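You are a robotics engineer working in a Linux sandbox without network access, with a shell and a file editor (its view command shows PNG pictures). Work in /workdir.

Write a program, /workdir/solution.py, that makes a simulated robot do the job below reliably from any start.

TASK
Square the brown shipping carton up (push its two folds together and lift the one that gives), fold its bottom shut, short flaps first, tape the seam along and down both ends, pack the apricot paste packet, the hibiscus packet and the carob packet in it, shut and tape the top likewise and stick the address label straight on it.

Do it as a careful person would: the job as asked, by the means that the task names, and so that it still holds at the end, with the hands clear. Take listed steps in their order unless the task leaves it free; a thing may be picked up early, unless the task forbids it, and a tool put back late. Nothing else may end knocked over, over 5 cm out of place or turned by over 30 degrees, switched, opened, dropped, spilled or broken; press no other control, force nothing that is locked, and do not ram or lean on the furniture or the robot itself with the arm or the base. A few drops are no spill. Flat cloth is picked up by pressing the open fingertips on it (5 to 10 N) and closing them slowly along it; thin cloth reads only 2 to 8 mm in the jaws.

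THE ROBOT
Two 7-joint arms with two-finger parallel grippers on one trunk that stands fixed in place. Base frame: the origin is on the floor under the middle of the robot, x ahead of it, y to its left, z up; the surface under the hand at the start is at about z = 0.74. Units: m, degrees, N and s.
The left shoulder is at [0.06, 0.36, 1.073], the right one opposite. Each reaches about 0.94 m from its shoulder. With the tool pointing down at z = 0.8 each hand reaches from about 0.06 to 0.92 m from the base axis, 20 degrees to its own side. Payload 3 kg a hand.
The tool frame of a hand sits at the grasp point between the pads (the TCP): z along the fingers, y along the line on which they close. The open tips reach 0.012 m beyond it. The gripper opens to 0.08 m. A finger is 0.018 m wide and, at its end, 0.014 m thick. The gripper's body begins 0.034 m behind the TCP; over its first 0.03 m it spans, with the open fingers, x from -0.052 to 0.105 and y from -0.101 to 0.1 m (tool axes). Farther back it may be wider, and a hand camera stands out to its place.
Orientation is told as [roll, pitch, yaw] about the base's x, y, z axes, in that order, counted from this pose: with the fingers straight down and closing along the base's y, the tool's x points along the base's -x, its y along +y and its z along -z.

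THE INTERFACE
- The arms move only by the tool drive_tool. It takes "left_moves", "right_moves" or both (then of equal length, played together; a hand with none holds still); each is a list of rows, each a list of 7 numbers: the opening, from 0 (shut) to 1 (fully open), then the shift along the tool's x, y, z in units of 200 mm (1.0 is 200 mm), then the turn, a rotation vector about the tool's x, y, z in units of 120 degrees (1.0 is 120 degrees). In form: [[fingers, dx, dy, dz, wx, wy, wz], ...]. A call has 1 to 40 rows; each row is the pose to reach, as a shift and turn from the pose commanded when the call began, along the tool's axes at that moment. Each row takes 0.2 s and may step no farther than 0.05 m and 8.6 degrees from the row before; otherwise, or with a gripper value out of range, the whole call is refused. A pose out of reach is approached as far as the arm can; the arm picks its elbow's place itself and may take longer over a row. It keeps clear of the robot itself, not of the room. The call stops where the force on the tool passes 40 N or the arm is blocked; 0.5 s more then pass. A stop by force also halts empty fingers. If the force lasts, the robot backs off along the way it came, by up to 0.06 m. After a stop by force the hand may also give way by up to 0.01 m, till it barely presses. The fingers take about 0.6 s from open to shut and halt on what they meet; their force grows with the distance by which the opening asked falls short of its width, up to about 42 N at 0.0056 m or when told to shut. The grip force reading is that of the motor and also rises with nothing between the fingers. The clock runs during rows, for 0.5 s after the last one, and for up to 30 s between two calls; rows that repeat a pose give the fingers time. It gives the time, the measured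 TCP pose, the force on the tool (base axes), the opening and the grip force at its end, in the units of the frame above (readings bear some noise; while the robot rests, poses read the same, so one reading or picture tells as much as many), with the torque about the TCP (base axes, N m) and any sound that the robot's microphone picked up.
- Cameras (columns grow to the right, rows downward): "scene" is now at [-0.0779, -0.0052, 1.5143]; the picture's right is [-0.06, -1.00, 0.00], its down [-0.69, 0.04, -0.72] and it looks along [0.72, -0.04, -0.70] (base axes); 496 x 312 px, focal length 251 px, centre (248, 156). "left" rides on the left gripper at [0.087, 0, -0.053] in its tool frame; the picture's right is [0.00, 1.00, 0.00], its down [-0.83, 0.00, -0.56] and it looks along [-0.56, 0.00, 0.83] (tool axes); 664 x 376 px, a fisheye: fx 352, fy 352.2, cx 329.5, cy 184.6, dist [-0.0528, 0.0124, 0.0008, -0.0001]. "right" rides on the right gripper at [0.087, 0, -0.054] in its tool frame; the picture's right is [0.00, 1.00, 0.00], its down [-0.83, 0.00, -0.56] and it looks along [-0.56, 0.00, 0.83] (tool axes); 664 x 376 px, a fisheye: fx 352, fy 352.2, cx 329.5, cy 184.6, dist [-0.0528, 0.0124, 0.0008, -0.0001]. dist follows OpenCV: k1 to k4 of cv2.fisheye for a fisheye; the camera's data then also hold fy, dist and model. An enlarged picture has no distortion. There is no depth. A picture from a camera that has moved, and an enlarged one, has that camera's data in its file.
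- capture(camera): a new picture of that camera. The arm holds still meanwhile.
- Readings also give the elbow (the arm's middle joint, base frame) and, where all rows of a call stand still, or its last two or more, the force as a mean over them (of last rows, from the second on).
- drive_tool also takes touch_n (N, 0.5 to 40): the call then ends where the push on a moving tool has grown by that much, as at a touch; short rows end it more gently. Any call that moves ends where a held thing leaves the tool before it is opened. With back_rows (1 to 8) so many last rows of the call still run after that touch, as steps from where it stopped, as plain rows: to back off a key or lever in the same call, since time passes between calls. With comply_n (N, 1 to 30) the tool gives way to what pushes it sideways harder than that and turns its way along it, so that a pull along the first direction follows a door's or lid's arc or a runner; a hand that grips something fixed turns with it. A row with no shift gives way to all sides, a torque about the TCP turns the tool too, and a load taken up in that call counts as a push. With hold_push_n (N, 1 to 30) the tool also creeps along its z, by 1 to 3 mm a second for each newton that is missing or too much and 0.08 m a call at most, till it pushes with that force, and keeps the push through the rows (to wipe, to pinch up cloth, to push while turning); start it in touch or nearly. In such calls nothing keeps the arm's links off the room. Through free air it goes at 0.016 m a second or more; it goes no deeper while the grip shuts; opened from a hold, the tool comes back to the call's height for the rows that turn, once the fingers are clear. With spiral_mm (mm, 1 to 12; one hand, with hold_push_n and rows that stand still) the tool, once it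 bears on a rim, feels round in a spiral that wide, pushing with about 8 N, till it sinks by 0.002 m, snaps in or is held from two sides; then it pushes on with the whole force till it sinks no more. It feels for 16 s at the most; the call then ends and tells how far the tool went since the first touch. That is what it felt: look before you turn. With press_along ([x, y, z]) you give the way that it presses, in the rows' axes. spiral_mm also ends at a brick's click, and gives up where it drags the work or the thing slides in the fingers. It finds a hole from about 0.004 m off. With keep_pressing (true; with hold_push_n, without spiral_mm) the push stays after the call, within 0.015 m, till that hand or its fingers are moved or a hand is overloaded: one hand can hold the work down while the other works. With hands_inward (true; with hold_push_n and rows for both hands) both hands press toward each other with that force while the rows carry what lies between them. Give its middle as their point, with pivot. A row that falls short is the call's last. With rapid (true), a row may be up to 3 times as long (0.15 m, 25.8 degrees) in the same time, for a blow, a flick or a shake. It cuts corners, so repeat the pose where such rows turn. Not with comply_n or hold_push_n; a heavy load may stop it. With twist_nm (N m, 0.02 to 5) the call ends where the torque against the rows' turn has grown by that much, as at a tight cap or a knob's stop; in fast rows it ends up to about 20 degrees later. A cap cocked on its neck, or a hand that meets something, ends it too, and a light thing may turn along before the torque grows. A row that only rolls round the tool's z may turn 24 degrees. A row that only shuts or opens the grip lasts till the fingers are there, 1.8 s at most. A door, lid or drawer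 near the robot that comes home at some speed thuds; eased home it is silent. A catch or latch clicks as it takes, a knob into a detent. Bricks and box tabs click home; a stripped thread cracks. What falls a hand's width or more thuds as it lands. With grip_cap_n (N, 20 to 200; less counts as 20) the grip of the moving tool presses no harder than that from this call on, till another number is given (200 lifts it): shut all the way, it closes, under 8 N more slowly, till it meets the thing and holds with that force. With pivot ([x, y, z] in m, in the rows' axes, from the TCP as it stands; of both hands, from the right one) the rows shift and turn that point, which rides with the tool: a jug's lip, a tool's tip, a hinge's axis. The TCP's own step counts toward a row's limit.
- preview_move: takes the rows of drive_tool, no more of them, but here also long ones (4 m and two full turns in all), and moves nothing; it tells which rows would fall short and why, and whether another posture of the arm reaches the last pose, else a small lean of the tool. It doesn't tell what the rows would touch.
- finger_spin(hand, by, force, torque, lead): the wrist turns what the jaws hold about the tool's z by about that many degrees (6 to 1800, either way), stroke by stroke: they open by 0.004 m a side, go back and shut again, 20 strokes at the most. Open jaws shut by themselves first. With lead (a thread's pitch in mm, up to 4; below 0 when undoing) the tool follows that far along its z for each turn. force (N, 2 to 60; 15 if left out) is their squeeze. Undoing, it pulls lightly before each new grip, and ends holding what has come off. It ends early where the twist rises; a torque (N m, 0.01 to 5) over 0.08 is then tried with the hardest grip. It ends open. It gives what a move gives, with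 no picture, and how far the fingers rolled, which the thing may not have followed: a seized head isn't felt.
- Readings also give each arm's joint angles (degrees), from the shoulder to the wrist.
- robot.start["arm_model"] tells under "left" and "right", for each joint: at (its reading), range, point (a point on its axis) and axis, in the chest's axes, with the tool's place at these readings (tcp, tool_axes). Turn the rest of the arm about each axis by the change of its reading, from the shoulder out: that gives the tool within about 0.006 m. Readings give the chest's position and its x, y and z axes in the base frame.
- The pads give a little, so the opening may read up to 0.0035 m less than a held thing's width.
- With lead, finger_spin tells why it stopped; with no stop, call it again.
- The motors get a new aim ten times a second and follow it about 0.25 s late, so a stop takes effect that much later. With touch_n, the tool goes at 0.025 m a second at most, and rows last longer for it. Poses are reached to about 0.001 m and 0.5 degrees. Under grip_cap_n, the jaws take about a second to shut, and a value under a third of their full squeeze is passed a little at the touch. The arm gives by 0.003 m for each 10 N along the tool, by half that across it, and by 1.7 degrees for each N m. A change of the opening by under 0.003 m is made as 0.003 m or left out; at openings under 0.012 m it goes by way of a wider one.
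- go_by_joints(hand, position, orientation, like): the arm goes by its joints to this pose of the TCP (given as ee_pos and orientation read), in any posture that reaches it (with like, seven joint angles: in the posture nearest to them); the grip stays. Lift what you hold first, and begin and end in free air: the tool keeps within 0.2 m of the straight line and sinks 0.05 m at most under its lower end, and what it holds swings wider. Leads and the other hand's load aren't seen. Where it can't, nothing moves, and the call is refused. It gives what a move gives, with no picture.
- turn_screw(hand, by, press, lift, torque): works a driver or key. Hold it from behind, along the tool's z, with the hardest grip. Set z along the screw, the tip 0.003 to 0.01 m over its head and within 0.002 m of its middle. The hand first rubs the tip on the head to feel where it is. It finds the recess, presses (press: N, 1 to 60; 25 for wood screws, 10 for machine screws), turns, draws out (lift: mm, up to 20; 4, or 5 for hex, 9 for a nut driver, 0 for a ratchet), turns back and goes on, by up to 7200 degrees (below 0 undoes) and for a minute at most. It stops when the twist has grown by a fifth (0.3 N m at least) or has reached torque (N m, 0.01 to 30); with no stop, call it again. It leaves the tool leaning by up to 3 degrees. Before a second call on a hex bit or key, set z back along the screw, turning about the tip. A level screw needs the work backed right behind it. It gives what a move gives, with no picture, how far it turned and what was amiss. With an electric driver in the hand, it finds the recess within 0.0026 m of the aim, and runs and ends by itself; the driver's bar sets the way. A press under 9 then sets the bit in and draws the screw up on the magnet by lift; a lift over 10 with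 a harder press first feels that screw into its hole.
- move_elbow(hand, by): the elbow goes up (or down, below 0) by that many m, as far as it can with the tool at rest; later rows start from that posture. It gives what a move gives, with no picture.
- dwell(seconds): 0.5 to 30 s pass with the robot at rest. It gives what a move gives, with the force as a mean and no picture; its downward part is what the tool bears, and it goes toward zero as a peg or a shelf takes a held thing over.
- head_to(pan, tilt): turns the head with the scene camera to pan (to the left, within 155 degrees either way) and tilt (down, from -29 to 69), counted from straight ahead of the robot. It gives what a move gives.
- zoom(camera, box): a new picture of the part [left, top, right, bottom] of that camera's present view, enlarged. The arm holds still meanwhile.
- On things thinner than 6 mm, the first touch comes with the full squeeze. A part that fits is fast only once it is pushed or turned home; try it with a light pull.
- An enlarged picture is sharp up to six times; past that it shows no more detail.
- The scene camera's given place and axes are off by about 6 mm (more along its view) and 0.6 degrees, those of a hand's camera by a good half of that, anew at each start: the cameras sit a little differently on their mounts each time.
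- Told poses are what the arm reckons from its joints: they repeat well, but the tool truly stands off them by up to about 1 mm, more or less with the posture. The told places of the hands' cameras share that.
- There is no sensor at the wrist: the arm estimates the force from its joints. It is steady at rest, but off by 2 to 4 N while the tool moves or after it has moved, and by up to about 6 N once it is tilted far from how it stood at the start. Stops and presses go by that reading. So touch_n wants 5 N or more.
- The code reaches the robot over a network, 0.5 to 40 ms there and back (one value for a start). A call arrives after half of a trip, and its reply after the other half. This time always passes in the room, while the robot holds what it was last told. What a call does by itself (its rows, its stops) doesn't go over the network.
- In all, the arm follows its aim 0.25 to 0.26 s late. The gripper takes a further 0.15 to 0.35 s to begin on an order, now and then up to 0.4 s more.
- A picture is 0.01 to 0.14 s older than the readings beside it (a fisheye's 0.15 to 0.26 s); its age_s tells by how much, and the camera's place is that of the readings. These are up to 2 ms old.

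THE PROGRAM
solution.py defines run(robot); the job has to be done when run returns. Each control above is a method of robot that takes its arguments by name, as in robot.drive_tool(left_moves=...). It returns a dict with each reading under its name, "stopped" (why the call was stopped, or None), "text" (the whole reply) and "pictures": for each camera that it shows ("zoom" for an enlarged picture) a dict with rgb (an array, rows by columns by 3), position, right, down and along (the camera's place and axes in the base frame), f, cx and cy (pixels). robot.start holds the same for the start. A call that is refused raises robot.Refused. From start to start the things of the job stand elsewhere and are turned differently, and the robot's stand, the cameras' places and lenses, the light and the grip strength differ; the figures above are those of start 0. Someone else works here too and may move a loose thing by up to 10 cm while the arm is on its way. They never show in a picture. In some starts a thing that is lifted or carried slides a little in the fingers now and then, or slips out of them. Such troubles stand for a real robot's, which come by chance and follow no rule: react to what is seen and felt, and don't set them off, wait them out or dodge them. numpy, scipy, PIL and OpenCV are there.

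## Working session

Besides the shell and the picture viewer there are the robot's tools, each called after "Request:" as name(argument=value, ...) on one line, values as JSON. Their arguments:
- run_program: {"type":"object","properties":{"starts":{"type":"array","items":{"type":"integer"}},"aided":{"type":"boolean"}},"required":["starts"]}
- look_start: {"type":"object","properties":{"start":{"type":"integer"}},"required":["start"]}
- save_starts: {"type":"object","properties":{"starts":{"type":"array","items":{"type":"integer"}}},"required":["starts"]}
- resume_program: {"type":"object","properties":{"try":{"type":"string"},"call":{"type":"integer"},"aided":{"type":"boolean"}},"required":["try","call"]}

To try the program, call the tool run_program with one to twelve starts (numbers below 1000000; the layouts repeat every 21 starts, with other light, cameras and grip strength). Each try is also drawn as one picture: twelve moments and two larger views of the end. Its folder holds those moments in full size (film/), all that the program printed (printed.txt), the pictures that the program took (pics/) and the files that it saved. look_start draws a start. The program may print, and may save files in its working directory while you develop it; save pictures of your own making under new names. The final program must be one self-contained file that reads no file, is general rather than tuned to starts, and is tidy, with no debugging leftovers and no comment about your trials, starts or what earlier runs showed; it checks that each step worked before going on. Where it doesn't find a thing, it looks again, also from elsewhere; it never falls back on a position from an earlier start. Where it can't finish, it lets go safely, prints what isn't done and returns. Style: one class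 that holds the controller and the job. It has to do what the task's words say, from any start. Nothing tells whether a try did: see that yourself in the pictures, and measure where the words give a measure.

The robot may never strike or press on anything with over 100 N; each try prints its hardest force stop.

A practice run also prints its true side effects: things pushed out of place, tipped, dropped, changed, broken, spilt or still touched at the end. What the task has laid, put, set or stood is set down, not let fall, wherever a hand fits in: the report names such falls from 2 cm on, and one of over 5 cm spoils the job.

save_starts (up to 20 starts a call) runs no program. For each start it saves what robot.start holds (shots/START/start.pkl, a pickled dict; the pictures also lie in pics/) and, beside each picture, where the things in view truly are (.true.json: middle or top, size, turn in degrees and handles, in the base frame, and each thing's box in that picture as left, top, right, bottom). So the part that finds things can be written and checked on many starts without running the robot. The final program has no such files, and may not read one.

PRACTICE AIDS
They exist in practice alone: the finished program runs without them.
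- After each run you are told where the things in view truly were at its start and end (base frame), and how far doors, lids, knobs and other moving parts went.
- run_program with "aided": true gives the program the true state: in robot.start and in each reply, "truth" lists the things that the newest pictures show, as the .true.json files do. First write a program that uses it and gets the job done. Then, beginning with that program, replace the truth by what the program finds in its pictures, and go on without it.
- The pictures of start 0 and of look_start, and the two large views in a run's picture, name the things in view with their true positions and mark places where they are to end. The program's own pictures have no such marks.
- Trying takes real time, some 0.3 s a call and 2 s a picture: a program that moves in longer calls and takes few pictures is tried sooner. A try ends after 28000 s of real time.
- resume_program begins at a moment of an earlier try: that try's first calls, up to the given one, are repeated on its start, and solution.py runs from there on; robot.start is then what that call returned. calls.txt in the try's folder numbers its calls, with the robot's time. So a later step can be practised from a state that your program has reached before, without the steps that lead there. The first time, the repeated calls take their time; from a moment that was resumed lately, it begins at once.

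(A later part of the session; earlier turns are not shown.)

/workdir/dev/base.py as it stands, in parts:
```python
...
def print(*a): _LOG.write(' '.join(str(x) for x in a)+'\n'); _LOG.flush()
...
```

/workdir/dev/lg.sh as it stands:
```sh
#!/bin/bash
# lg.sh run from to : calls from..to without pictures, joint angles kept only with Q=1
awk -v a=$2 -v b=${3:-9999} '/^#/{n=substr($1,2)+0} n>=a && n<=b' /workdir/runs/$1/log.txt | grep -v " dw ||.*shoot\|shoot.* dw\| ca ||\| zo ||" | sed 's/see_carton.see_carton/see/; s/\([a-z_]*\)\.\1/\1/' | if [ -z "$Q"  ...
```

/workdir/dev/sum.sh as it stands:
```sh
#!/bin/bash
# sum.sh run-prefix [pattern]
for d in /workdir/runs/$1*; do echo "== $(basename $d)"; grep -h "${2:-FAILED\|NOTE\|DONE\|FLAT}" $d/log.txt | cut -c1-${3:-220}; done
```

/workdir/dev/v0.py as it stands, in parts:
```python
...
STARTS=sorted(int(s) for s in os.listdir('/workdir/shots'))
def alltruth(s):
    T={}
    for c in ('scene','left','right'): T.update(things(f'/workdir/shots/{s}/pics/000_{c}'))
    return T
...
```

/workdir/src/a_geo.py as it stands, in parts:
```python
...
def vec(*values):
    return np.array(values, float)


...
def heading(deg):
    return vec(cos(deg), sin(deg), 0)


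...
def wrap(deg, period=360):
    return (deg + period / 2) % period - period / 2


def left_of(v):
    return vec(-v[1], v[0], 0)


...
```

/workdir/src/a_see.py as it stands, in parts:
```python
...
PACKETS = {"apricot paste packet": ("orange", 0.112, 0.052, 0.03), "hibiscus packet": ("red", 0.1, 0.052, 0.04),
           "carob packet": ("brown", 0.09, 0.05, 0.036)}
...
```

Request:
run_program(starts=[0,2,4], aided=true)

```text
start 0: the program ran to its end; ended at 220 s after 93 calls; force stops 0; side effects: none; picture: runs/045_start0/film.png
truly, at the start (base frame, m): brown shipping carton middle [0.688, 0.038, 0.742], turned -85.0 degrees; apricot paste packet middle [0.73, 0.441, 0.759], turned -1.0 degrees; brown shipping carton inside top [0.643, 0.034, 0.813], turned -85.0 degrees; hibiscus packet middle [0.729, 0.356, 0.764], turned -1.0 degrees; carob packet middle [0.727, 0.271, 0.762], turned -1.0 degrees; address label middle [0.637, -0.451, 0.815], turned -73.0 degrees; brown shipping carton back wall middle [0.7, -0.102, 0.751], turned to 178.0 degrees (shut 90.0, open 0.0); brown shipping carton back bottom flap middle [0.614, -0.109, 0.751], turned to 0.0 degrees (shut 90.0, open 0.0); brown shipping carton back top flap middle [0.786, -0.094, 0.751], turned to 0.0 degrees (shut 90.0, open 0.0); packet tray middle [0.729, 0.356, 0.746], turned -91.0 degrees; brown shipping carton front bottom flap middle [0.602, 0.03, 0.742], turned to 0.0 degrees (shut 90.0, open 0.0); brown shipping carton left wall middle [0.685, 0.073, 0.748], turned to 2.0 degrees (shut 90.0, open 0.0); brown shipping carton front top flap middle [0.774, 0.045, 0.742], turned to 0.0 degrees (shut 90.0, open 0.0); brown shipping carton left bottom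 flap middle [0.603, 0.066, 0.748], turned to 0.0 degrees (shut 90.0, open 0.0); label feeder middle [0.662, -0.443, 0.777], turned -73.0 degrees; brown shipping carton left top flap middle [0.767, 0.08, 0.748], turned to 0.0 degrees (shut 90.0, open 0.0)
truly, at the end (base frame, m): brown shipping carton middle [0.701, -0.01, 0.861], turned 23.0 degrees; apricot paste packet middle [0.73, 0.441, 0.759], turned -1.0 degrees; brown shipping carton inside top [0.673, 0.056, 0.906], turned 23.0 degrees; hibiscus packet middle [0.729, 0.356, 0.764], turned -1.0 degrees; carob packet middle [0.727, 0.271, 0.762], turned -1.0 degrees; address label middle [0.637, -0.451, 0.815], turned -73.0 degrees; brown shipping carton back bottom flap middle [0.66, 0.099, 0.935], turned to 50.8 degrees (shut 90.0, open 0.0); brown shipping carton left bottom flap middle [0.61, 0.029, 0.909], turned to 88.2 degrees (shut 90.0, open 0.0); brown shipping carton back wall middle [0.649, 0.124, 0.861], turned to 91.9 degrees (shut 90.0, open 0.0); brown shipping carton left wall middle [0.576, 0.016, 0.861], turned to 88.1 degrees (shut 90.0, open 0.0); brown shipping carton front bottom flap middle [0.69, 0.016, 0.935], turned to 50.4 degrees (shut 90.0, open 0.0); brown shipping carton right bottom flap middle [0.74, 0.086, 0.909], turned to 88.2 degrees (shut 90.0, open 0.0); brown shipping carton back top flap middle [0.65, 0.124, 0.775], turned to 1.5 degrees (shut 90.0, open 0.0); label feeder middle [0.662, -0.443, 0.777], turned -73.0 degrees; brown shipping carton left top flap middle [0.576, 0.016, 0.779], turned to -0.0 degrees (shut 90.0, open 0.0); brown shipping carton right wall middle [0.773, 0.099, 0.861], turned to 88.1 degrees (shut 90.0, open 0.0)
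truly, parts that move: brown shipping carton back wall turns from 90 (shut) to 0 (open) degrees: 178 at the start, 45 to 178 on the way, 91.9 at the end; brown shipping carton back bottom flap turns from 90 (shut) to 0 (open) degrees: 0 at the start, 0 to 87.1 on the way, 50.8 at the end; brown shipping carton back top flap turns from 90 (shut) to 0 (open) degrees: 0 at the start, 0 to 1.5 on the way, 1.5 at the end; brown shipping carton front bottom flap turns from 90 (shut) to 0 (open) degrees: 0 at the start, -1.7 to 86.4 on the way, 50.4 at the end; brown shipping carton left wall turns from 90 (shut) to 0 (open) degrees: 2 at the start, 2 to 135 on the way, 88.1 at the end; brown shipping carton front top flap turns from 90 (shut) to 0 (open) degrees: 0 at the start, 0 to 1.4 on the way, 1.4 at the end; brown shipping carton left bottom flap turns from 90 (shut) to 0 (open) degrees: 0 at the start, 0 to 144 on the way, 88.2 at the end; brown shipping carton left top flap turns from 90 (shut) to 0 (open) degrees: 0 at the start, 0 to 0 on the way, -0 at the end
FAILED 5 fold the bottom's long flaps the long flaps did not stay down

start 2: the program ran to its end; ended at 87 s after 49 calls; force stops 0; side effects: parcel right is still touched; parcel back is still touched; parcel left is still touched; picture: runs/045_start2/film.png
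truly, at the start (base frame, m): brown shipping carton middle [0.753, 0.003, 0.742], turned -89.0 degrees; apricot paste packet middle [0.663, 0.355, 0.759], turned 5.0 degrees; brown shipping carton inside top [0.708, 0.002, 0.813], turned -89.0 degrees; hibiscus packet middle [0.67, 0.27, 0.764], turned 5.0 degrees; carob packet middle [0.677, 0.185, 0.762], turned 5.0 degrees; address label middle [0.703, -0.332, 0.815], turned -114.0 degrees; packet tray middle [0.67, 0.27, 0.746], turned -85.0 degrees; brown shipping carton back bottom flap middle [0.669, -0.138, 0.751], turned to 0.0 degrees (shut 90.0, open 0.0); label feeder middle [0.727, -0.342, 0.777], turned -114.0 degrees; brown shipping carton back wall middle [0.755, -0.137, 0.751], turned to 178.0 degrees (shut 90.0, open 0.0); brown shipping carton front bottom flap middle [0.666, 0.002, 0.742], turned to 0.0 degrees (shut 90.0, open 0.0); brown shipping carton left bottom flap middle [0.67, 0.037, 0.748], turned to 0.0 degrees (shut 90.0, open 0.0); red tape gun middle [0.871, 0.351, 0.769], turned -93.0 degrees; brown shipping carton left wall middle [0.752, 0.038, 0.748], turned to 2.0 degrees (shut 90.0, open 0.0); brown shipping carton back top flap middle [0.841, -0.135, 0.751], turned to 0.0 degrees (shut 90.0, open 0.0); brown shipping carton left top flap middle [0.834, 0.04, 0.748], turned to 0.0 degrees (shut 90.0, open 0.0)
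truly, at the end (base frame, m): apricot paste packet middle [0.66, 0.361, 0.759], turned 7.0 degrees; brown shipping carton inside top [0.753, 0.044, 0.813], turned -82.0 degrees; hibiscus packet middle [0.669, 0.276, 0.764], turned 6.0 degrees; carob packet middle [0.679, 0.192, 0.762], turned 7.0 degrees; address label middle [0.703, -0.332, 0.815], turned -114.0 degrees; brown shipping carton left wall middle [0.793, 0.085, 0.748], turned to 2.0 degrees (shut 90.0, open 0.0); brown shipping carton right wall middle [0.821, -0.123, 0.744], turned to 2.0 degrees (shut 90.0, open 0.0); brown shipping carton left top flap middle [0.875, 0.096, 0.748], turned to -0.0 degrees (shut 90.0, open 0.0); brown shipping carton left bottom flap middle [0.711, 0.074, 0.748], turned to 0.0 degrees (shut 90.0, open 0.0); brown shipping carton front top flap middle [0.883, 0.062, 0.742], turned to 0.3 degrees (shut 90.0, open 0.0); brown shipping carton front bottom flap middle [0.712, 0.039, 0.742], turned to 0.1 degrees (shut 90.0, open 0.0); brown shipping carton right top flap middle [0.902, -0.112, 0.744], turned to 0.0 degrees (shut 90.0, open 0.0); brown shipping carton back wall middle [0.816, -0.088, 0.751], turned to 178.0 degrees (shut 90.0, open 0.0); brown shipping carton right bottom flap middle [0.739, -0.134, 0.744], turned to -0.0 degrees (shut 90.0, open 0.0); brown shipping carton back top flap middle [0.902, -0.077, 0.751], turned to 0.0 degrees (shut 90.0, open 0.0); brown shipping carton back bottom flap middle [0.73, -0.1, 0.75], turned to 0.0 degrees (shut 90.0, open 0.0)
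truly, parts that move: brown shipping carton back bottom flap turns from 90 (shut) to 0 (open) degrees: 0 at the start, 0 to 0 on the way, 0 at the end; brown shipping carton back wall turns from 90 (shut) to 0 (open) degrees: 178 at the start, 177.8 to 178 on the way, 178 at the end; brown shipping carton front bottom flap turns from 90 (shut) to 0 (open) degrees: 0 at the start, 0 to 0.1 on the way, 0.1 at the end; brown shipping carton left bottom flap turns from 90 (shut) to 0 (open) degrees: 0 at the start, 0 to 0 on the way, 0 at the end; brown shipping carton left wall turns from 90 (shut) to 0 (open) degrees: 2 at the start, 2 to 2.2 on the way, 2 at the end; brown shipping carton back top flap turns from 90 (shut) to 0 (open) degrees: 0 at the start, 0 to 0 on the way, 0 at the end; brown shipping carton left top flap turns from 90 (shut) to 0 (open) degrees: 0 at the start, 0 to 0 on the way, -0 at the end; brown shipping carton right bottom flap turns from 90 (shut) to 0 (open) degrees: -0 at the start, -0 to -0 on the way, -0 at the end
FAILED 2 square the carton up the hands did not meet the carton's folds

start 4: the program ran to its end; ended at 118 s after 55 calls; force stops 1, the hardest at 40 N; side effects: parcel label is still touched; picture: runs/045_start4/film.png
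truly, at the start (base frame, m): brown shipping carton middle [0.562, 0.435, 0.742], turned -45.0 degrees; apricot paste packet middle [0.277, 0.714, 0.759], turned 42.0 degrees; brown shipping carton inside top [0.53, 0.404, 0.813], turned -45.0 degrees; hibiscus packet middle [0.334, 0.651, 0.764], turned 42.0 degrees; carob packet middle [0.391, 0.588, 0.762], turned 42.0 degrees; address label middle [0.824, 0.167, 0.815], turned -58.0 degrees; brown shipping carton left bottom flap middle [0.479, 0.402, 0.748], turned to 0.0 degrees (shut 90.0, open 0.0); packet tray middle [0.334, 0.651, 0.746], turned -48.0 degrees; brown shipping carton left wall middle [0.537, 0.46, 0.748], turned to 2.0 degrees (shut 90.0, open 0.0); brown shipping carton front bottom flap middle [0.501, 0.374, 0.742], turned to 0.0 degrees (shut 90.0, open 0.0); brown shipping carton left top flap middle [0.595, 0.519, 0.748], turned to 0.0 degrees (shut 90.0, open 0.0); brown shipping carton front top flap middle [0.623, 0.497, 0.742], turned to 0.0 degrees (shut 90.0, open 0.0); red tape gun middle [0.459, 0.831, 0.769], turned -59.0 degrees; brown shipping carton back bottom flap middle [0.6, 0.275, 0.751], turned to 0.0 degrees (shut 90.0, open 0.0); brown shipping carton right bottom flap middle [0.628, 0.253, 0.744], turned to -0.0 degrees (shut 90.0, open 0.0); brown shipping carton back wall middle [0.661, 0.337, 0.751], turned to 178.0 degrees (shut 90.0, open 0.0)
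truly, at the end (base frame, m): brown shipping carton middle [0.623, 0.43, 0.742], turned -80.0 degrees; apricot paste packet middle [0.277, 0.714, 0.759], turned 42.0 degrees; brown shipping carton inside top [0.579, 0.422, 0.813], turned -80.0 degrees; hibiscus packet middle [0.334, 0.651, 0.764], turned 42.0 degrees; carob packet middle [0.391, 0.588, 0.762], turned 42.0 degrees; address label middle [0.824, 0.166, 0.815], turned -58.0 degrees; brown shipping carton left wall middle [0.617, 0.464, 0.748], turned to 2.0 degrees (shut 90.0, open 0.0); brown shipping carton left top flap middle [0.698, 0.479, 0.748], turned to 0.0 degrees (shut 90.0, open 0.0); brown shipping carton left bottom flap middle [0.536, 0.45, 0.748], turned to 0.0 degrees (shut 90.0, open 0.0); brown shipping carton back wall middle [0.648, 0.292, 0.751], turned to 178.0 degrees (shut 90.0, open 0.0); brown shipping carton right bottom flap middle [0.573, 0.243, 0.744], turned to 0.0 degrees (shut 90.0, open 0.0); brown shipping carton back top flap middle [0.733, 0.307, 0.751], turned to -0.0 degrees (shut 90.0, open 0.0); brown shipping carton front top flap middle [0.708, 0.445, 0.742], turned to 0.1 degrees (shut 90.0, open 0.0); brown shipping carton front bottom flap middle [0.538, 0.415, 0.742], turned to 0.1 degrees (shut 90.0, open 0.0); brown shipping carton back bottom flap middle [0.563, 0.277, 0.751], turned to 0.0 degrees (shut 90.0, open 0.0); label feeder middle [0.846, 0.18, 0.777], turned -58.0 degrees
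truly, parts that move: brown shipping carton left bottom flap turns from 90 (shut) to 0 (open) degrees: 0 at the start, 0 to 0 on the way, 0 at the end; brown shipping carton left wall turns from 90 (shut) to 0 (open) degrees: 2 at the start, 2 to 2 on the way, 2 at the end; brown shipping carton front bottom flap turns from 90 (shut) to 0 (open) degrees: 0 at the start, 0 to 0.1 on the way, 0.1 at the end; brown shipping carton left top flap turns from 90 (shut) to 0 (open) degrees: 0 at the start, 0 to 0 on the way, 0 at the end; brown shipping carton front top flap turns from 90 (shut) to 0 (open) degrees: 0 at the start, 0 to 0.1 on the way, 0.1 at the end; brown shipping carton back bottom flap turns from 90 (shut) to 0 (open) degrees: 0 at the start, 0 to 0 on the way, 0 at the end; brown shipping carton right bottom flap turns from 90 (shut) to 0 (open) degrees: -0 at the start, -0 to -0 on the way, 0 at the end; brown shipping carton back wall turns from 90 (shut) to 0 (open) degrees: 178 at the start, 178 to 178 on the way, 178 at the end
FAILED 2 square the carton up stopped in row 2 (right hand): the force on the tool passed its limit at 40 N (the readings are from after the stop); the commanded pose is now the measured one
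```

```bash
cd /workdir; dev/sum.sh 045 "FAILED\|NOTE\|DONE\|FLAT\|STEP [2-9]\|STEP 1[0-9]\|SEE [tm]"
```

```text
== 045_start0
   FLAT [692 -35 276] skew [-7.9 -1.9 2.8] 0.0 err [-2.1 -3.6 0.7]
STEP 2 square the carton up at call 23 t=42
   SEE tube_model [693 -35] [275 2] err [-1.5 -2.9 -0.4]
   SEE tube_model [692 -1] [275 91] err [0.8 -3.3 -0.9]
STEP 3 stand it on its top at call 43 t=95
   SEE model [682 -3] [89 1 -2] err [0.6 -2.8 -0.5]
STEP 4 fold the bottom's short flaps at call 58 t=127
   SEE model [682 -7] [89 94 -2] err [1.6 -5.0 -0.9]
STEP 5 fold the bottom's long flaps at call 69 t=159
   SEE model [672 58] [23 113 -3] err [1.8 -2.0 -1.4]
   SEE model [675 55] [22 120 50] err [2.1 -0.7 -0.7]
FAILED 5 RuntimeError('the long flaps did not stay down') | fold_long_flaps:1011 < drive:1264
== 045_start2
   FLAT [754 -68 271] skew [-7.8 -9.6 -2.3] -1.5 err [0.2 -1.1 0.0]
STEP 2 square the carton up at call 25 t=42
   SEE tube_model [756 -67] [269 2] err [1.3 -0.5 -1.6]
FAILED 2 RuntimeError("the hands did not meet the carton's folds") | squeeze_folds:898 < square_up:910 < drive:1264
== 045_start4
   FLAT [614 386 315] skew [-7.7 -0.0 21.3] -1.1 err [2.4 0.8 0.2]
STEP 2 square the carton up at call 23 t=40
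   SEE tube_model [616 389] [315 0] err [4.6 3.2 -0.2]
   NOTE 55 ['stopped in row 2 (right hand): the force on the tool passed its limit at 40 N (the readings are from after the stop); the commanded pose is now the measured one']
FAILED 2 RuntimeError('stopped in row 2 (right hand): the force on the tool passed its limit at 40 N (the readings are from after the stop); the commanded pose is now the measured one') | move:573 < squeeze_folds:893 < s
```

```bash
cd /workdir && dev/lg.sh 045_start2 26 | grep -v "swing_to\|rise"; echo; dev/lg.sh 045_start4 24 | grep -v "swing_to\|rise"; echo; dev/lg.sh 045_start0 44 | grep -v "swing_to\|rise"
```

```text
   SEE tube_model [756 -67] [269 2] err [13 -0.5 -1.6]
   SEE flat_model [755 -68] [271] err [03 -1.1 0.1]
   PLAN squaring_cost [809 -41 -82] [07 0.0 4.9 30.9]
#30 t56 square_uplay_out.drag.approach dr | R[759 -67 784] F[2 0 -0] o79.9 || lw=2
#31 t58 square_uplay_out.drag dr | R[760 -67 767] F[1 -2 13] o79.9 || lw=2
#32 t61 square_uplay_out.drag dr | R[814 -39 767] F[-2 -1 12] o79.9 || lw=2
#33 t64 square_uplay_out.drag dr | R[813 -40 798] F[3 -1 -0] o79.9 || lw=2
   SEE flat_model [810 -42] [-82] err [559 24.8 6.7]
#42 t80 square_upapproach dr | L[785 155 792] F[-1 -1 -0] o55.9 | R[838 -240 799] F[0 -1 -0] o55.9 || lw=2
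#43 t81 square_up dr | L[786 153 764] F[-8 6 18] o57.0 | R[838 -237 760] F[0 -0 0] o55.9 || lw=2
#44 t83 square_upsqueeze_folds dr | L[790 142 763] F[-6 20 21] o56.6 | R[836 -219 760] F[2 -5 -2] o55.9 || lw=2
#45 t84 square_upsqueeze_folds dr | L[791 136 763] F[-4 19 20] o56.2 | R[836 -219 760] F[3 -13 0] o55.9 || lw=2
#46 t85 square_upsqueeze_folds dr | L[793 130 763] F[-6 20 17] o56.2 | R[836 -219 760] F[4 -24 1] o55.9 || lw=2
#47 t86 square_upsqueeze_folds dr | L[793 121 760] F[-6 12 12] o55.9 | R[835 -210 760] F[3 -16 1] o55.9 || lw=2
#48 t86 square_upsqueeze_folds dr | L[794 114 761] F[-2 11 12] o55.9 | R[834 -207 760] F[4 -20 2] o55.9 || lw=2
#49 t87 square_upsqueeze_folds dr | L[795 109 761] F[-2 14 16] o55.9 | R[834 -202 760] F[4 -24 1] o55.9 || lw=2
FAILED 2 RuntimeError("the hands did not meet the carton's folds") | squeeze_folds:898 < square_up:910 < drive:1264

   SEE tube_model [616 389] [315 0] err [46 3.2 -0.2]
   SEE flat_model [614 387] [315] err [22 1.8 0.0]
   PLAN squaring_cost [652 335 -120] [15 7.6 1.6 10.9]
#27 t51 square_uplay_out.drag.approach dr | L[613 388 782] F[2 -0 0] o80.1 || lw=2 C[562 435 742] y-45 t0
#28 t53 square_uplay_out.drag dr | L[614 388 765] F[-8 1 20] o79.7 || lw=2 C[562 435 742] y-45 t0
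#29 t60 square_uplay_out.drag dr | L[653 339 764] F[-6 8 18] o80.1 || lw=2 C[629 434 742] y-81 t0
#30 t61 square_uplay_out.drag dr | L[652 336 796] F[1 -0 -1] o80.1 || lw=2 C[627 433 742] y-80 t0
   SEE flat_model [642 362] [-81] err [26 -1.8 -0.5]
#35 t71 square_uplay_out.drag.approach dr | L[644 362 781] F[0 -2 -0] o80.1 || lw=2 C[627 433 742] y-80 t0
#36 t74 square_uplay_out.drag dr | L[644 363 764] F[-9 1 20] o80.1 || lw=2 C[627 433 742] y-80 t0
#37 t78 square_uplay_out.drag dr | L[657 340 765] F[1 6 16] o79.1 || lw=2 C[625 431 742] y-80 t0
#38 t80 square_uplay_out.drag dr | L[653 336 796] F[1 -0 -2] o80.1 || lw=2 C[623 430 742] y-80 t0
   SEE flat_model [638 359] [-80] err [25 -1.8 -0.1]
#43 t90 square_uplay_out.drag.approach dr | L[638 359 780] F[1 -0 -0] o80.1 || lw=2 C[623 430 742] y-80 t0
#44 t93 square_uplay_out.drag dr | L[639 359 765] F[-8 0 21] o79.7 || lw=2 C[623 430 742] y-80 t0
#45 t97 square_uplay_out.drag dr | L[653 338 764] F[-6 6 18] o80.1 || lw=2 C[624 431 742] y-80 t0
#46 t99 square_uplay_out.drag dr | L[652 335 796] F[1 -0 -2] o80.1 || lw=2 C[623 430 742] y-80 t0
   SEE flat_model [638 359] [-80] err [28 -1.6 -0.0]
#53 t114 square_upapproach dr | L[604 555 793] F[1 1 -0] o55.9 | R[674 164 799] F[0 0 0] o55.9 || lw=2 C[623 430 742] y-80 t0
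#54 t117 square_up dr | L[604 553 753] F[-1 0 -2] o55.9 | R[681 170 776] F[-13 -11 26] o55.9 || lw=2 C[623 430 742] y-80 t0
#55 t118 square_upsqueeze_folds dr | L[605 551 753] F[1 1 0] o55.9 | R[685 172 775] F[-0 -0 -1] o55.9 || lw=2 C[623 430 742] y-80 t0
   NOTE 55 ['stopped in row 2 (right hand): the force on the tool passed its limit at 40 N (the readings are from after the stop); the commanded pose is now the measured one']
FAILED 2 RuntimeError('stopped in row 2 (right hand): the force on the tool passed its limit at 40 N (the readings are from after the stop); the commanded pose is now the measured one') | move:573 < squeeze_folds:893 < square_up:910 < drive:1264

#48 t109 stand_uptumble.approach dr | L[678 127 830] F[2 0 -2] o48.0 | R[703 -148 832] F[-1 -2 -2] o48.0 || lw=91 rw=91 C[692 -8 742] y-84 t0
#49 t111 stand_uptumble dr | L[681 112 831] F[-1 10 0] o47.9 | R[702 -134 831] F[1 -10 -2] o48.0 || lw=89 rw=89 C[693 -9 742] y-84 t0
#50 t115 stand_uptumble dr | L[700 123 876] F[2 13 -2] o48.0 | R[699 -123 877] F[-1 -10 -3] o48.0 || lw=89 rw=89 C[610 2 875] y-90 t90
#51 t116 stand_uptumble dr | L[700 124 862] F[2 13 1] o48.0 | R[700 -123 864] F[-2 -10 4] o48.1 || lw=90 rw=90 C[611 1 861] y-90 t90
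#52 t118 stand_uptumble dr | L[698 143 861] F[3 -0 -3] o48.0 | R[698 -143 861] F[-2 2 -1] o48.0 || lw=90 rw=90 C[610 0 861] y-90 t90
   SEE model [682 -3] [89 1 -2] err [06 -2.8 -0.5]
STEP 4 fold the bottom's short flaps at call 58 t=127
#61 t134 fold_short_flapsapproach dr | L[684 195 935] F[1 1 0] o15.9 | R[680 -202 936] F[-0 -1 -1] o15.9 || lw=90 rw=90 C[610 0 861] y-90 t90
#62 t140 fold_short_flaps dr | L[684 122 877] F[1 -4 3] o80.0 | R[681 -128 877] F[0 4 2] o80.0 || lbf=143 lw=89 rbf=143 rw=89 C[610 -2 861] y-91 t90
#63 t151 fold_short_flapswait dw || lbf=144 lw=89 rbf=143 rw=89 C[610 -2 861] y-90 t90
#64 t153 fold_short_flaps dr | L[683 116 942] F[-0 2 -1] o79.8 | R[681 -122 942] F[0 -1 -1] o79.8 || lbf=87 lw=90 rbf=86 rw=90 C[609 -2 861] y-90 t90
#65 t155 fold_short_flaps dr | L[684 171 1002] F[1 0 -1] o79.8 | R[680 -177 1002] F[-0 -1 -2] o79.8 || lbf=87 lw=90 rbf=86 rw=90 C[609 -2 861] y-90 t90
   SEE model [682 -7] [89 94 -2] err [16 -5.0 -0.9]
STEP 5 fold the bottom's long flaps at call 69 t=159
#71 t165 fold_long_flapsbring.approach dr | R[608 -5 1012] F[0 -0 -0] o47.7 || lbf=87 lw=90 rbf=86 rw=90 C[609 -2 861] y-90 t90
#72 t166 fold_long_flapsbring dr | R[609 -5 968] F[-0 -1 -0] o47.7 || lbf=87 lw=90 rbf=86 rw=90 C[609 -2 861] y-90 t90
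#73 t168 fold_long_flapsbring dr | R[609 -5 967] F[-1 -0 -0] o3.1 || fbf=-2 lbf=87 lw=90 rbf=86 rw=90 C[611 -2 861] y-91 t90
#74 t174 fold_long_flapsbring dr | R[702 -6 968] F[-0 -1 -0] o3.1 || lbf=87 lw=87 rbf=86 rw=87 C[699 -6 862] y24 t90
#75 t175 fold_long_flapsbring dr | R[702 -6 967] F[-1 -1 -0] o40.1 || lbf=87 lw=87 rbf=86 rw=87 C[699 -6 861] y24 t90
#76 t176 fold_long_flapsbring dr | R[703 -8 1028] F[-1 -0 -1] o40.1 || lbf=87 lw=87 rbf=86 rw=87 C[699 -6 861] y24 t90
   SEE model [672 58] [23 113 -3] err [18 -2.0 -1.4]
#85 t193 fold_long_flapsapproach dr | L[610 206 938] F[2 0 -1] o55.7 | R[733 -90 939] F[-0 -0 -1] o56.1 || lbf=87 lw=87 rbf=86 rw=87 C[699 -6 861] y24 t90
#86 t199 fold_long_flaps dr | L[663 80 931] F[-1 4 5] o55.5 | R[682 35 933] F[2 -4 4] o55.9 || bbf=87 fbf=85 lbf=90 lw=88 rbf=90 rw=88 C[701 -8 861] y23 t90
#87 t210 fold_long_flapswait dw || bbf=87 fbf=86 lbf=90 lw=88 rbf=90 rw=88 C[701 -8 861] y23 t90
#88 t212 fold_long_flaps dr | L[647 116 957] F[2 2 -2] o55.7 | R[696 -1 958] F[-0 0 -1] o56.1 || bbf=51 fbf=50 lbf=88 lw=88 rbf=88 rw=88 C[701 -10 861] y23 t90
   SEE model [675 55] [22 120 50] err [21 -0.7 -0.7]
FAILED 5 RuntimeError('the long flaps did not stay down') | fold_long_flaps:1011 < drive:1264
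```

```bash
cd /workdir && sed -i "s#sed 's/see_carton.see_carton/see/; s/\\\\(\[a-z_\]\*\\\\)\\\\.\\\\1/\\\\1/'#sed 's/see_carton.see_carton/see/; s/^\\\\(\\\\S* \\\\S* \\\\)[a-z_]*\\\\./\\\\1/'#" dev/lg.sh; cat dev/lg.sh | tail -1 | cut -c1-330; sed -n '/def long_flaps/,/^    def [a-k,m-z]/p' old/c_steps.py | head -40; grep -l "bbf=[78][0-9]" runs/0[1-4]*/log.txt | head -5
```

```text
awk -v a=$2 -v b=${3:-9999} '/^#/{n=substr($1,2)+0} n>=a && n<=b' /workdir/runs/$1/log.txt | grep -v " dw ||.*shoot\|shoot.* dw\| ca ||\| zo ||" | sed 's/see_carton.see_carton/see/; s/^\(\S* \S* \)[a-z_]*\./\1/' | if [ -z "$Q" ]; then sed 's/ q\[[^]]*\]//g'; else cat; fi | if [ -z "$T" ]; then sed 's/ T\[[^]]*\]//g'; else cat; f
    def long_flaps(self, centre, u, rim):
        def push(angle, r=0.048):
            goals = {}
            for hand, n in (("left", -left_of(u)), ("right", left_of(u))):
                point = (flat(centre) + n * (r * sin(angle) - BOARD * cos(angle) - HALF_WIDE)
                         + Z * (rim + r * cos(angle) + BOARD * sin(angle)))
                goals[hand] = (*placing(point, leaning(n, 38, -1), (0.009 if angle > 52 else -0.009, 0, 0.012)), 0.7)
            return goals

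        self.approach(push(-70, 0.08), 1.08)
        ways = [push(angle) for angle in range(-45, 91, 15)]
        self.follow({hand: [way[hand] for way in ways] for hand in HANDS}, step=0.007)
        self.log("long")
        self.wait(10)
        self.log("held")
        self.follow({hand: [way[hand] for way in ways[:4:-1]] for hand in HANDS}, step=0.012)

    # ---------------------------------------------------------------- the tape gun

    def take_gun(self, origin, a):
runs/022_start0/log.txt
runs/024_start0/log.txt
runs/025_start0/log.txt
runs/045_start0/log.txt
```

```bash
cd /workdir && for r in 022 024 025; do grep -B1 -A3 "bbf=[78][0-9]" runs/${r}_start0/log.txt | head -12 | cut -c1-230; echo; done; grep -h "btf=" runs/03[0-9]*/log.txt | head -8 | cut -c1-250
```

```text
#69 slid t=141 | L [650 35 1029] F[-1 1 -0] | R [640 -352 1052] F[0 -1 -1] | lbf=88 lw=89 rbf=86 rw=89 C[649 35 861] y-155 t90
#74 long t=153 | L [671 -9 933] F[0 6 6] | R [690 -53 933] F[1 -5 6] | bbf=85 fbf=85 ftf=2 lbf=89 lw=89 rbf=89 rw=89 C[649 38 861] y-155 t90
#75 held t=164 | L [671 -9 932] F[1 5 4] | R [690 -52 932] F[1 -4 5] | bbf=85 fbf=86 ftf=2 lbf=90 lw=89 rbf=90 rw=89 C[649 38 861] y-155 t90
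#79 long done t=167 | L [632 73 1039] F[2 1 -0] | R [728 -134 1037] F[-0 0 -1] | bbf=50 fbf=50 ftf=2 lbf=88 lw=88 rbf=88 rw=88 C[649 38 861] y-155 t90
None

#102 r t=205 | R [766 -75 1009] F[-0 -0 -2] op56.0 T[0.32 -0.17 -0.10] q[12 33 6 88 41 45 96] e[29 -30 129] | bbf=50 fbf=50 lbf=88 lw=88 rbf=88 rw=88 C[649 38 861] y-155 t90
#106 holds t=209 | L [510 -98 1061] F[1 2 -5] op21.9 T[0.07 0.12 -0.51] q[20 11 20 133 151 66 14] e[18 29 137] | R [732 -2 934] F[-1 0 10] op79.9 T[0.45 0.16 0.14] q[17 38 10 92 46 33 93] e[30 -27 127] | bbf=84 fbf=83 lbf=89 lw=88

115 hold s=-145.7 n=3.4 h=-52.4 F t1.8 n1.1 z-5.1 T0.09 R t-0.6 n0.5 z9.5 bbf=87 btf=4 fbf=86 lbf=90 rbf=90 [0.651, 0.035, 0.861] None
116 near s=-128.1 n=0.5 h=-51.6 F t2.9 n2.0 z-6.5 T0.04 R t-0.9 n0.2 z9.3 bbf=87 btf=4 fbf=87 lbf=90 rbf=90 [0.651, 0.035, 0.861] None
117 press s=-120.7 n=-0.2 h=-51.4 F t2.7 n1.7 z-6.2 T0.04 R t-0.4 n0.4 z9.0 bbf=87 btf=4 fbf=87 lbf=90 rbf=90 [0.651, 0.035, 0.861] None
118 press s=-117.5 n=-0.4 h=-52.1 F t3.2 n1.0 z-5.5 T-0.01 R t-0.3 n0.6 z9.2 bbf=87 btf=4 fbf=87 lbf=90 rbf=90 [0.651, 0.035, 0.861] None
119 press s=-117.3 n=-0.3 h=-51.7 F t1.9 n1.1 z-4.7 T0.34 R t-0.1 n0.4 z8.9 bbf=87 btf=4 fbf=87 lbf=90 rbf=90 [0.651, 0.035, 0.861] None
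   NOTE 120 drive_tool ['left hand out of reach, approached as far as the arm can: row 2 (row 2: the arm would meet the other arm; short by 0.004 m and 0.0']
120 up s=-117.3 n=-0.2 h=-51.7 F t1.9 n0.9 z-4.9 T0.34 R t-0.1 n0.4 z9.0 bbf=87 btf=4 fbf=87 lbf=90 rbf=90 [0.651, 0.035, 0.861] None
   NOTE 121 drive_tool ['left hand out of reach, approached as far as the arm can: row 2 (row 2: the arm would meet the other arm; short by 0.006 m and 0.0']
121 up s=-117.3 n=-0.2 h=-51.7 F t1.9 n1.1 z-5.1 T0.32 R t-0.0 n0.4 z8.9 bbf=87 btf=4 fbf=87 lbf=90 rbf=90 [0.651, 0.035, 0.861] None
   NOTE 122 drive_tool ['left hand out of reach, approached as far as the arm can: row 2 (row 2: the arm would meet the other arm; short by 0.006 m and 0.0']
122 up s=-117.3 n=-0.2 h=-51.7 F t2.0 n0.9 z-5.1 T0.33 R t-0.1 n0.4 z8.9 bbf=87 btf=4 fbf=87 lbf=90 rbf=90 [0.651, 0.035, 0.861] None
   NOTE 123 drive_tool ['left hand out of reach, approached as far as the arm can: row 2 (row 2: the arm would meet the other arm; short by 0.006 m and 0.0']

#214 spread t=380 | L [700 86 876] F[-4 -2 6] | R [696 -147 876] F[-2 -0 5] | bbf=90 btf=-70 fbf=90 ftf=-70 lw=88 rbf=90 rw=88 C[697 41 792] y-1 t90
#219 long spread t=387 | L [698 50 989] F[2 0 -1] | R [696 -111 989] F[-1 -0 -1] | bbf=90 btf=-39 fbf=90 ftf=-39 lw=88 rbf=90 rw=88 C[697 41 792] y-1 t90
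#227 pinched t=398 | L [589 -30 897] F[1 -0 2] | R [480 -360 1124] F[-0 0 -1] | bbf=90 btf=-39 fbf=90 ftf=-39 lw=88 rbf=90 rw=88 C[698 36 792] y-3 t90
#230 slid t=406 | L [691 76 956] F[2 2 1] | R [480 -360 1124] F[0 -1 -1] | bbf=90 btf=-39 fbf=90 ftf=-39 lw=88 rbf=90 rw=88 C[759 -31 792] y-92 t90
#237 spread t=420 | L [694 127 857] F[-0 0 3] | R [682 -182 858] F[1 -2 4] | bbf=90 btf=-39 fbf=90 ftf=-39 lbf=90 ltf=-87 lw=88 rbf=90 rtf=-88 rw=88 C[758 -30 792] y-94 t90
#242 short spread t=427 | L [691 87 986] F[1 0 0] | R [683 -143 986] F[-0 -2 -1] | bbf=90 btf=-39 fbf=90 ftf=-39 lbf=90 ltf=-50 lw=88 rbf=90 rtf=-50 rw=88 C[758 -30 792] y-94 t90
#251 packet t=445 | L [730 442 768] F[0 2 1] op51.9 T[-0.17 0.13 -0.16] q[-15 44 7 110 -8 6 -184] e[33 42 124] | btf=-39 lbf=90 ltf=-50 lw=88 rtf=-50 rw=88 C[758 -30 792] y-94 t90
#254 in t=462 | L [692 -74 798] F[-0 14 2] op0.0 T[-0.55 0.23 -0.32] q[18 54 19 93 -5 6 -150] e[34 24 119] | bbf=90 btf=-39 fbf=90 ftf=-39 lbf=90 ltf=-98 lw=88 rbf=90 rw=88 C[749 -260 794] y-91 t90
```

```bash
cd /workdir && python3 - <<'E'
exec(open('/workdir/dev/v0.py').read())
for s in STARTS[:21]:
    T=alltruth(s); t=T.get('packet tray')
    if not t: print(s,'no tray'); continue
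    c=vec(*t['centre']); a=heading(t['yaw'])
    print(s,[ (n[:3],round(1000*(vec(*T[n]['centre'])-c)@a),round(1000*(vec(*T[n]['centre'])-c)@left_of(a)),wrap(T[n]['yaw']-t['yaw'],180)) for n in PACKETS if n in T], end=' ; ' if s%2==0 else '\n')
E
cat dev/t21.py; cat dev/t22.py
```

```text
0 [('apr', -85, 0, -90.0), ('hib', 0, 0, -90.0), ('car', 85, -1, -90.0)] ; 1 [('apr', -85, -1, -90.0), ('hib', 0, 0, -90.0), ('car', 85, 1, -90.0)]
2 [('apr', -85, 0, -90.0), ('hib', 0, 0, -90.0), ('car', 85, 0, -90.0)] ; 3 [('apr', -84, 0, -90.0), ('hib', 0, 0, -90.0), ('car', 86, -1, -90.0)]
4 [('apr', -85, 0, -90.0), ('hib', 0, 0, -90.0), ('car', 85, 0, -90.0)] ; 5 [('apr', -85, 1, -90.0), ('hib', 0, 0, -90.0), ('car', 85, 0, -90.0)]
6 [('apr', -84, -1, -90.0), ('hib', 0, 0, -90.0), ('car', 85, 0, -90.0)] ; 7 [('apr', -86, 0, -90.0), ('hib', 0, 0, -90.0), ('car', 85, 0, -90.0)]
8 [('apr', -85, -1, -90.0), ('hib', 0, 0, -90.0), ('car', 85, 0, -90.0)] ; 9 [('apr', -85, -1, -90.0), ('hib', 0, 0, -90.0), ('car', 85, 0, -90.0)]
10 [('apr', -85, 1, -90.0), ('hib', 0, 0, -90.0), ('car', 85, 0, -90.0)] ; 11 [('apr', -85, 1, -90.0), ('hib', 0, 0, -90.0), ('car', 85, -1, -90.0)]
12 [('apr', -84, 0, -90.0), ('hib', 0, 0, -90.0), ('car', 85, 0, -90.0)] ; 13 [('apr', -85, 0, -90.0), ('hib', 0, 0, -90.0), ('car', 85, 0, -90.0)]
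14 [('apr', -85, 0, -90.0), ('hib', 0, 0, -90.0), ('car', 85, 0, -90.0)] ; 15 [('apr', -84, -1, -90.0), ('hib', 0, 0, -90.0), ('car', 85, 0, -90.0)]
16 [('apr', -85, 0, -90.0), ('hib', 0, 0, -90.0), ('car', 85, 0, -90.0)] ; 17 [('apr', -85, 0, -90.0), ('hib', 0, 0, -90.0), ('car', 86, 0, -90.0)]
18 [('apr', -86, 1, -90.0), ('hib', 0, 0, -90.0), ('car', 85, -1, -90.0)] ; 19 [('apr', -85, 0, -90.0), ('hib', 0, 0, -90.0), ('car', 85, 0, -90.0)]
20 [('apr', -85, 0, -90.0), ('hib', 0, 0, -90.0), ('car', 85, 0, -90.0)] ; exec(open('/workdir/dev/t20.py').read().split("if __name__")[0])
exec(open('/workdir/src/b_poses.py').read()); exec(open('/workdir/src/c_arms.py').read())
TAB={0:(0,.555,.545),1:(45,.54,.475),2:(0,.556,.598),3:(0,.555,.529),4:(45,.545,.478),5:(0,.605,.58),6:(0,.544,.532),7:(0,.55,.545),8:(0,.543,.54),9:(0,.555,.635),10:(0,.559,.535),11:(0,.555,.538),12:(0,.533,.63),13:(0,.538,.584),14:(0,.557,.632),15:(0,.555,.547),16:(45,.55,.475),17:(0,.563,.587),18:(0,.554,.641),19:(0,.555,.53),20:(0,.548,.521)}
class R0:
    def __init__(s,n): s.start=pickle.load(open(f'/workdir/shots/{n}/start.pkl','rb'))
def setup(s):
    j=Job(R0(s)); a,F,L=TAB[s]; f=heading(a); j.table=vec(*(F*f+(L-0.625)*left_of(f))[:2],a); T=alltruth(s)
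    for k in (s+21,s+42):
        if k in STARTS: T={**alltruth(k),**T}
    for n in THINGS:
        t=true_place(T,n)
        if t is None and n=='tape gun': t=vec(*((F+0.345)*f+(L-0.3)*left_of(f))[:2],a-90)
        if t is None and n=='label': t=vec(*((F+0.13)*f+(L-0.94)*left_of(f))[:2],a)
        if t is not None: j.places[n]=t
    return j
if __name__=='__main__':
  for s in map(int,sys.argv[1:]):
    j=setup(s); t0=time.time(); j.bench=j.best_place(j.bench_cost,(90,105,75,120)); j.dock=j.best_place(j.dock_cost,(25,10,40)); sq=j.best_place(j.squaring_cost,range(-120,-44,15)); f=lambda p,c:'(%.3f %.3f %.0f)'%tuple(p)+'+'.join('%.0f'%x for x in c(p))
    print(s,'flat',f(j.places['carton'],j.squaring_cost),'->',f(sq,j.squaring_cost),j.folder(sq)[1],'B',f(j.bench,j.bench_cost),'D',f(j.dock,j.dock_cost),'%.0fs'%(time.time()-t0),flush=True)
exec(open('/workdir/dev/t21.py').read().split("if __name__=='__main__':\n  for s in map")[0])
def show(j,tag,goal,gun=False):
    o=tag+':'; arms=[]
    for hand,(p,R,_) in goal.items():
        st,q=j.posture(hand,p,R); balls=carried(HAND,p,R) if q is None else spheres(hand,q)
        if gun and hand=='left': balls=np.vstack([balls,carried(GUN_IN_HAND,p,R)])
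        arms.append(balls); o+=' %s %.1f+%.1f %s'%(hand[0],st,j.crowding(balls,0.015),None if q is None else q.round().astype(int))
    print(o,'gap %.3f'%gap(*arms) if len(arms)==2 else '')
if __name__=='__main__':
  j=setup(4); print(j.places)
  place=vec(0.667,0.351,-110); middle,u=frame(*place); tube=vec(*(middle+0.01*u)[:2],place[2]+180); print('foot',j.footing(place,(HALF_FLAT,HALF_TUBE),0.03,0.012))
  for a in (0,40,90,135): show(j,'fold%d'%a,folding(place,a,0))
  show(j,'tumble',tumbling(tube,tube,0,TUBE_UP,0.015))
  place=vec(0.538,0.423,95); print('foot',j.footing(place,(.1085,.1085),-0.01))
  for k,g in enumerate((tumbling(place, place, 1, TUBE_UP, 0.02), tumbling(place, place, 0, BOX_UP, 0.015),tumbling(place, place, 1, BOX_UP, 0.02), tucking(place, LOW_RIM, -0.075, 0.022, 0.2),tucking(place, HIGH_RIM, 0.038, 0.02), spreading(place, HALF_LONG, 90), spreading(place, HALF_WIDE, 90))): show(j,'b%d'%k,g)
  place=vec(0.626,0.285,23); across=place+90*Z; print('foot',j.footing(place,(.1085,.0735),-0.01))
  for k,g in enumerate((closing(place, LOW_RIM, -70, 0.08), closing(place, HIGH_RIM, 90), tumbling(across, across, 0, BOX_OVER, 0.015),labelling(place, 0))): show(j,'d%d'%k,g)
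  for top in (LOW_RIM,HIGH_RIM):
    for g in GUN_STARTS: show(j,'gs',{**taping(place,top,*g),**steadying(place,top,0.052,55,55,1)},True)
    for g in GUN_ENDS: show(j,'ge',{**taping(place,top,*g),**steadying(place,top,-0.055,30,20,-1)},True)
```

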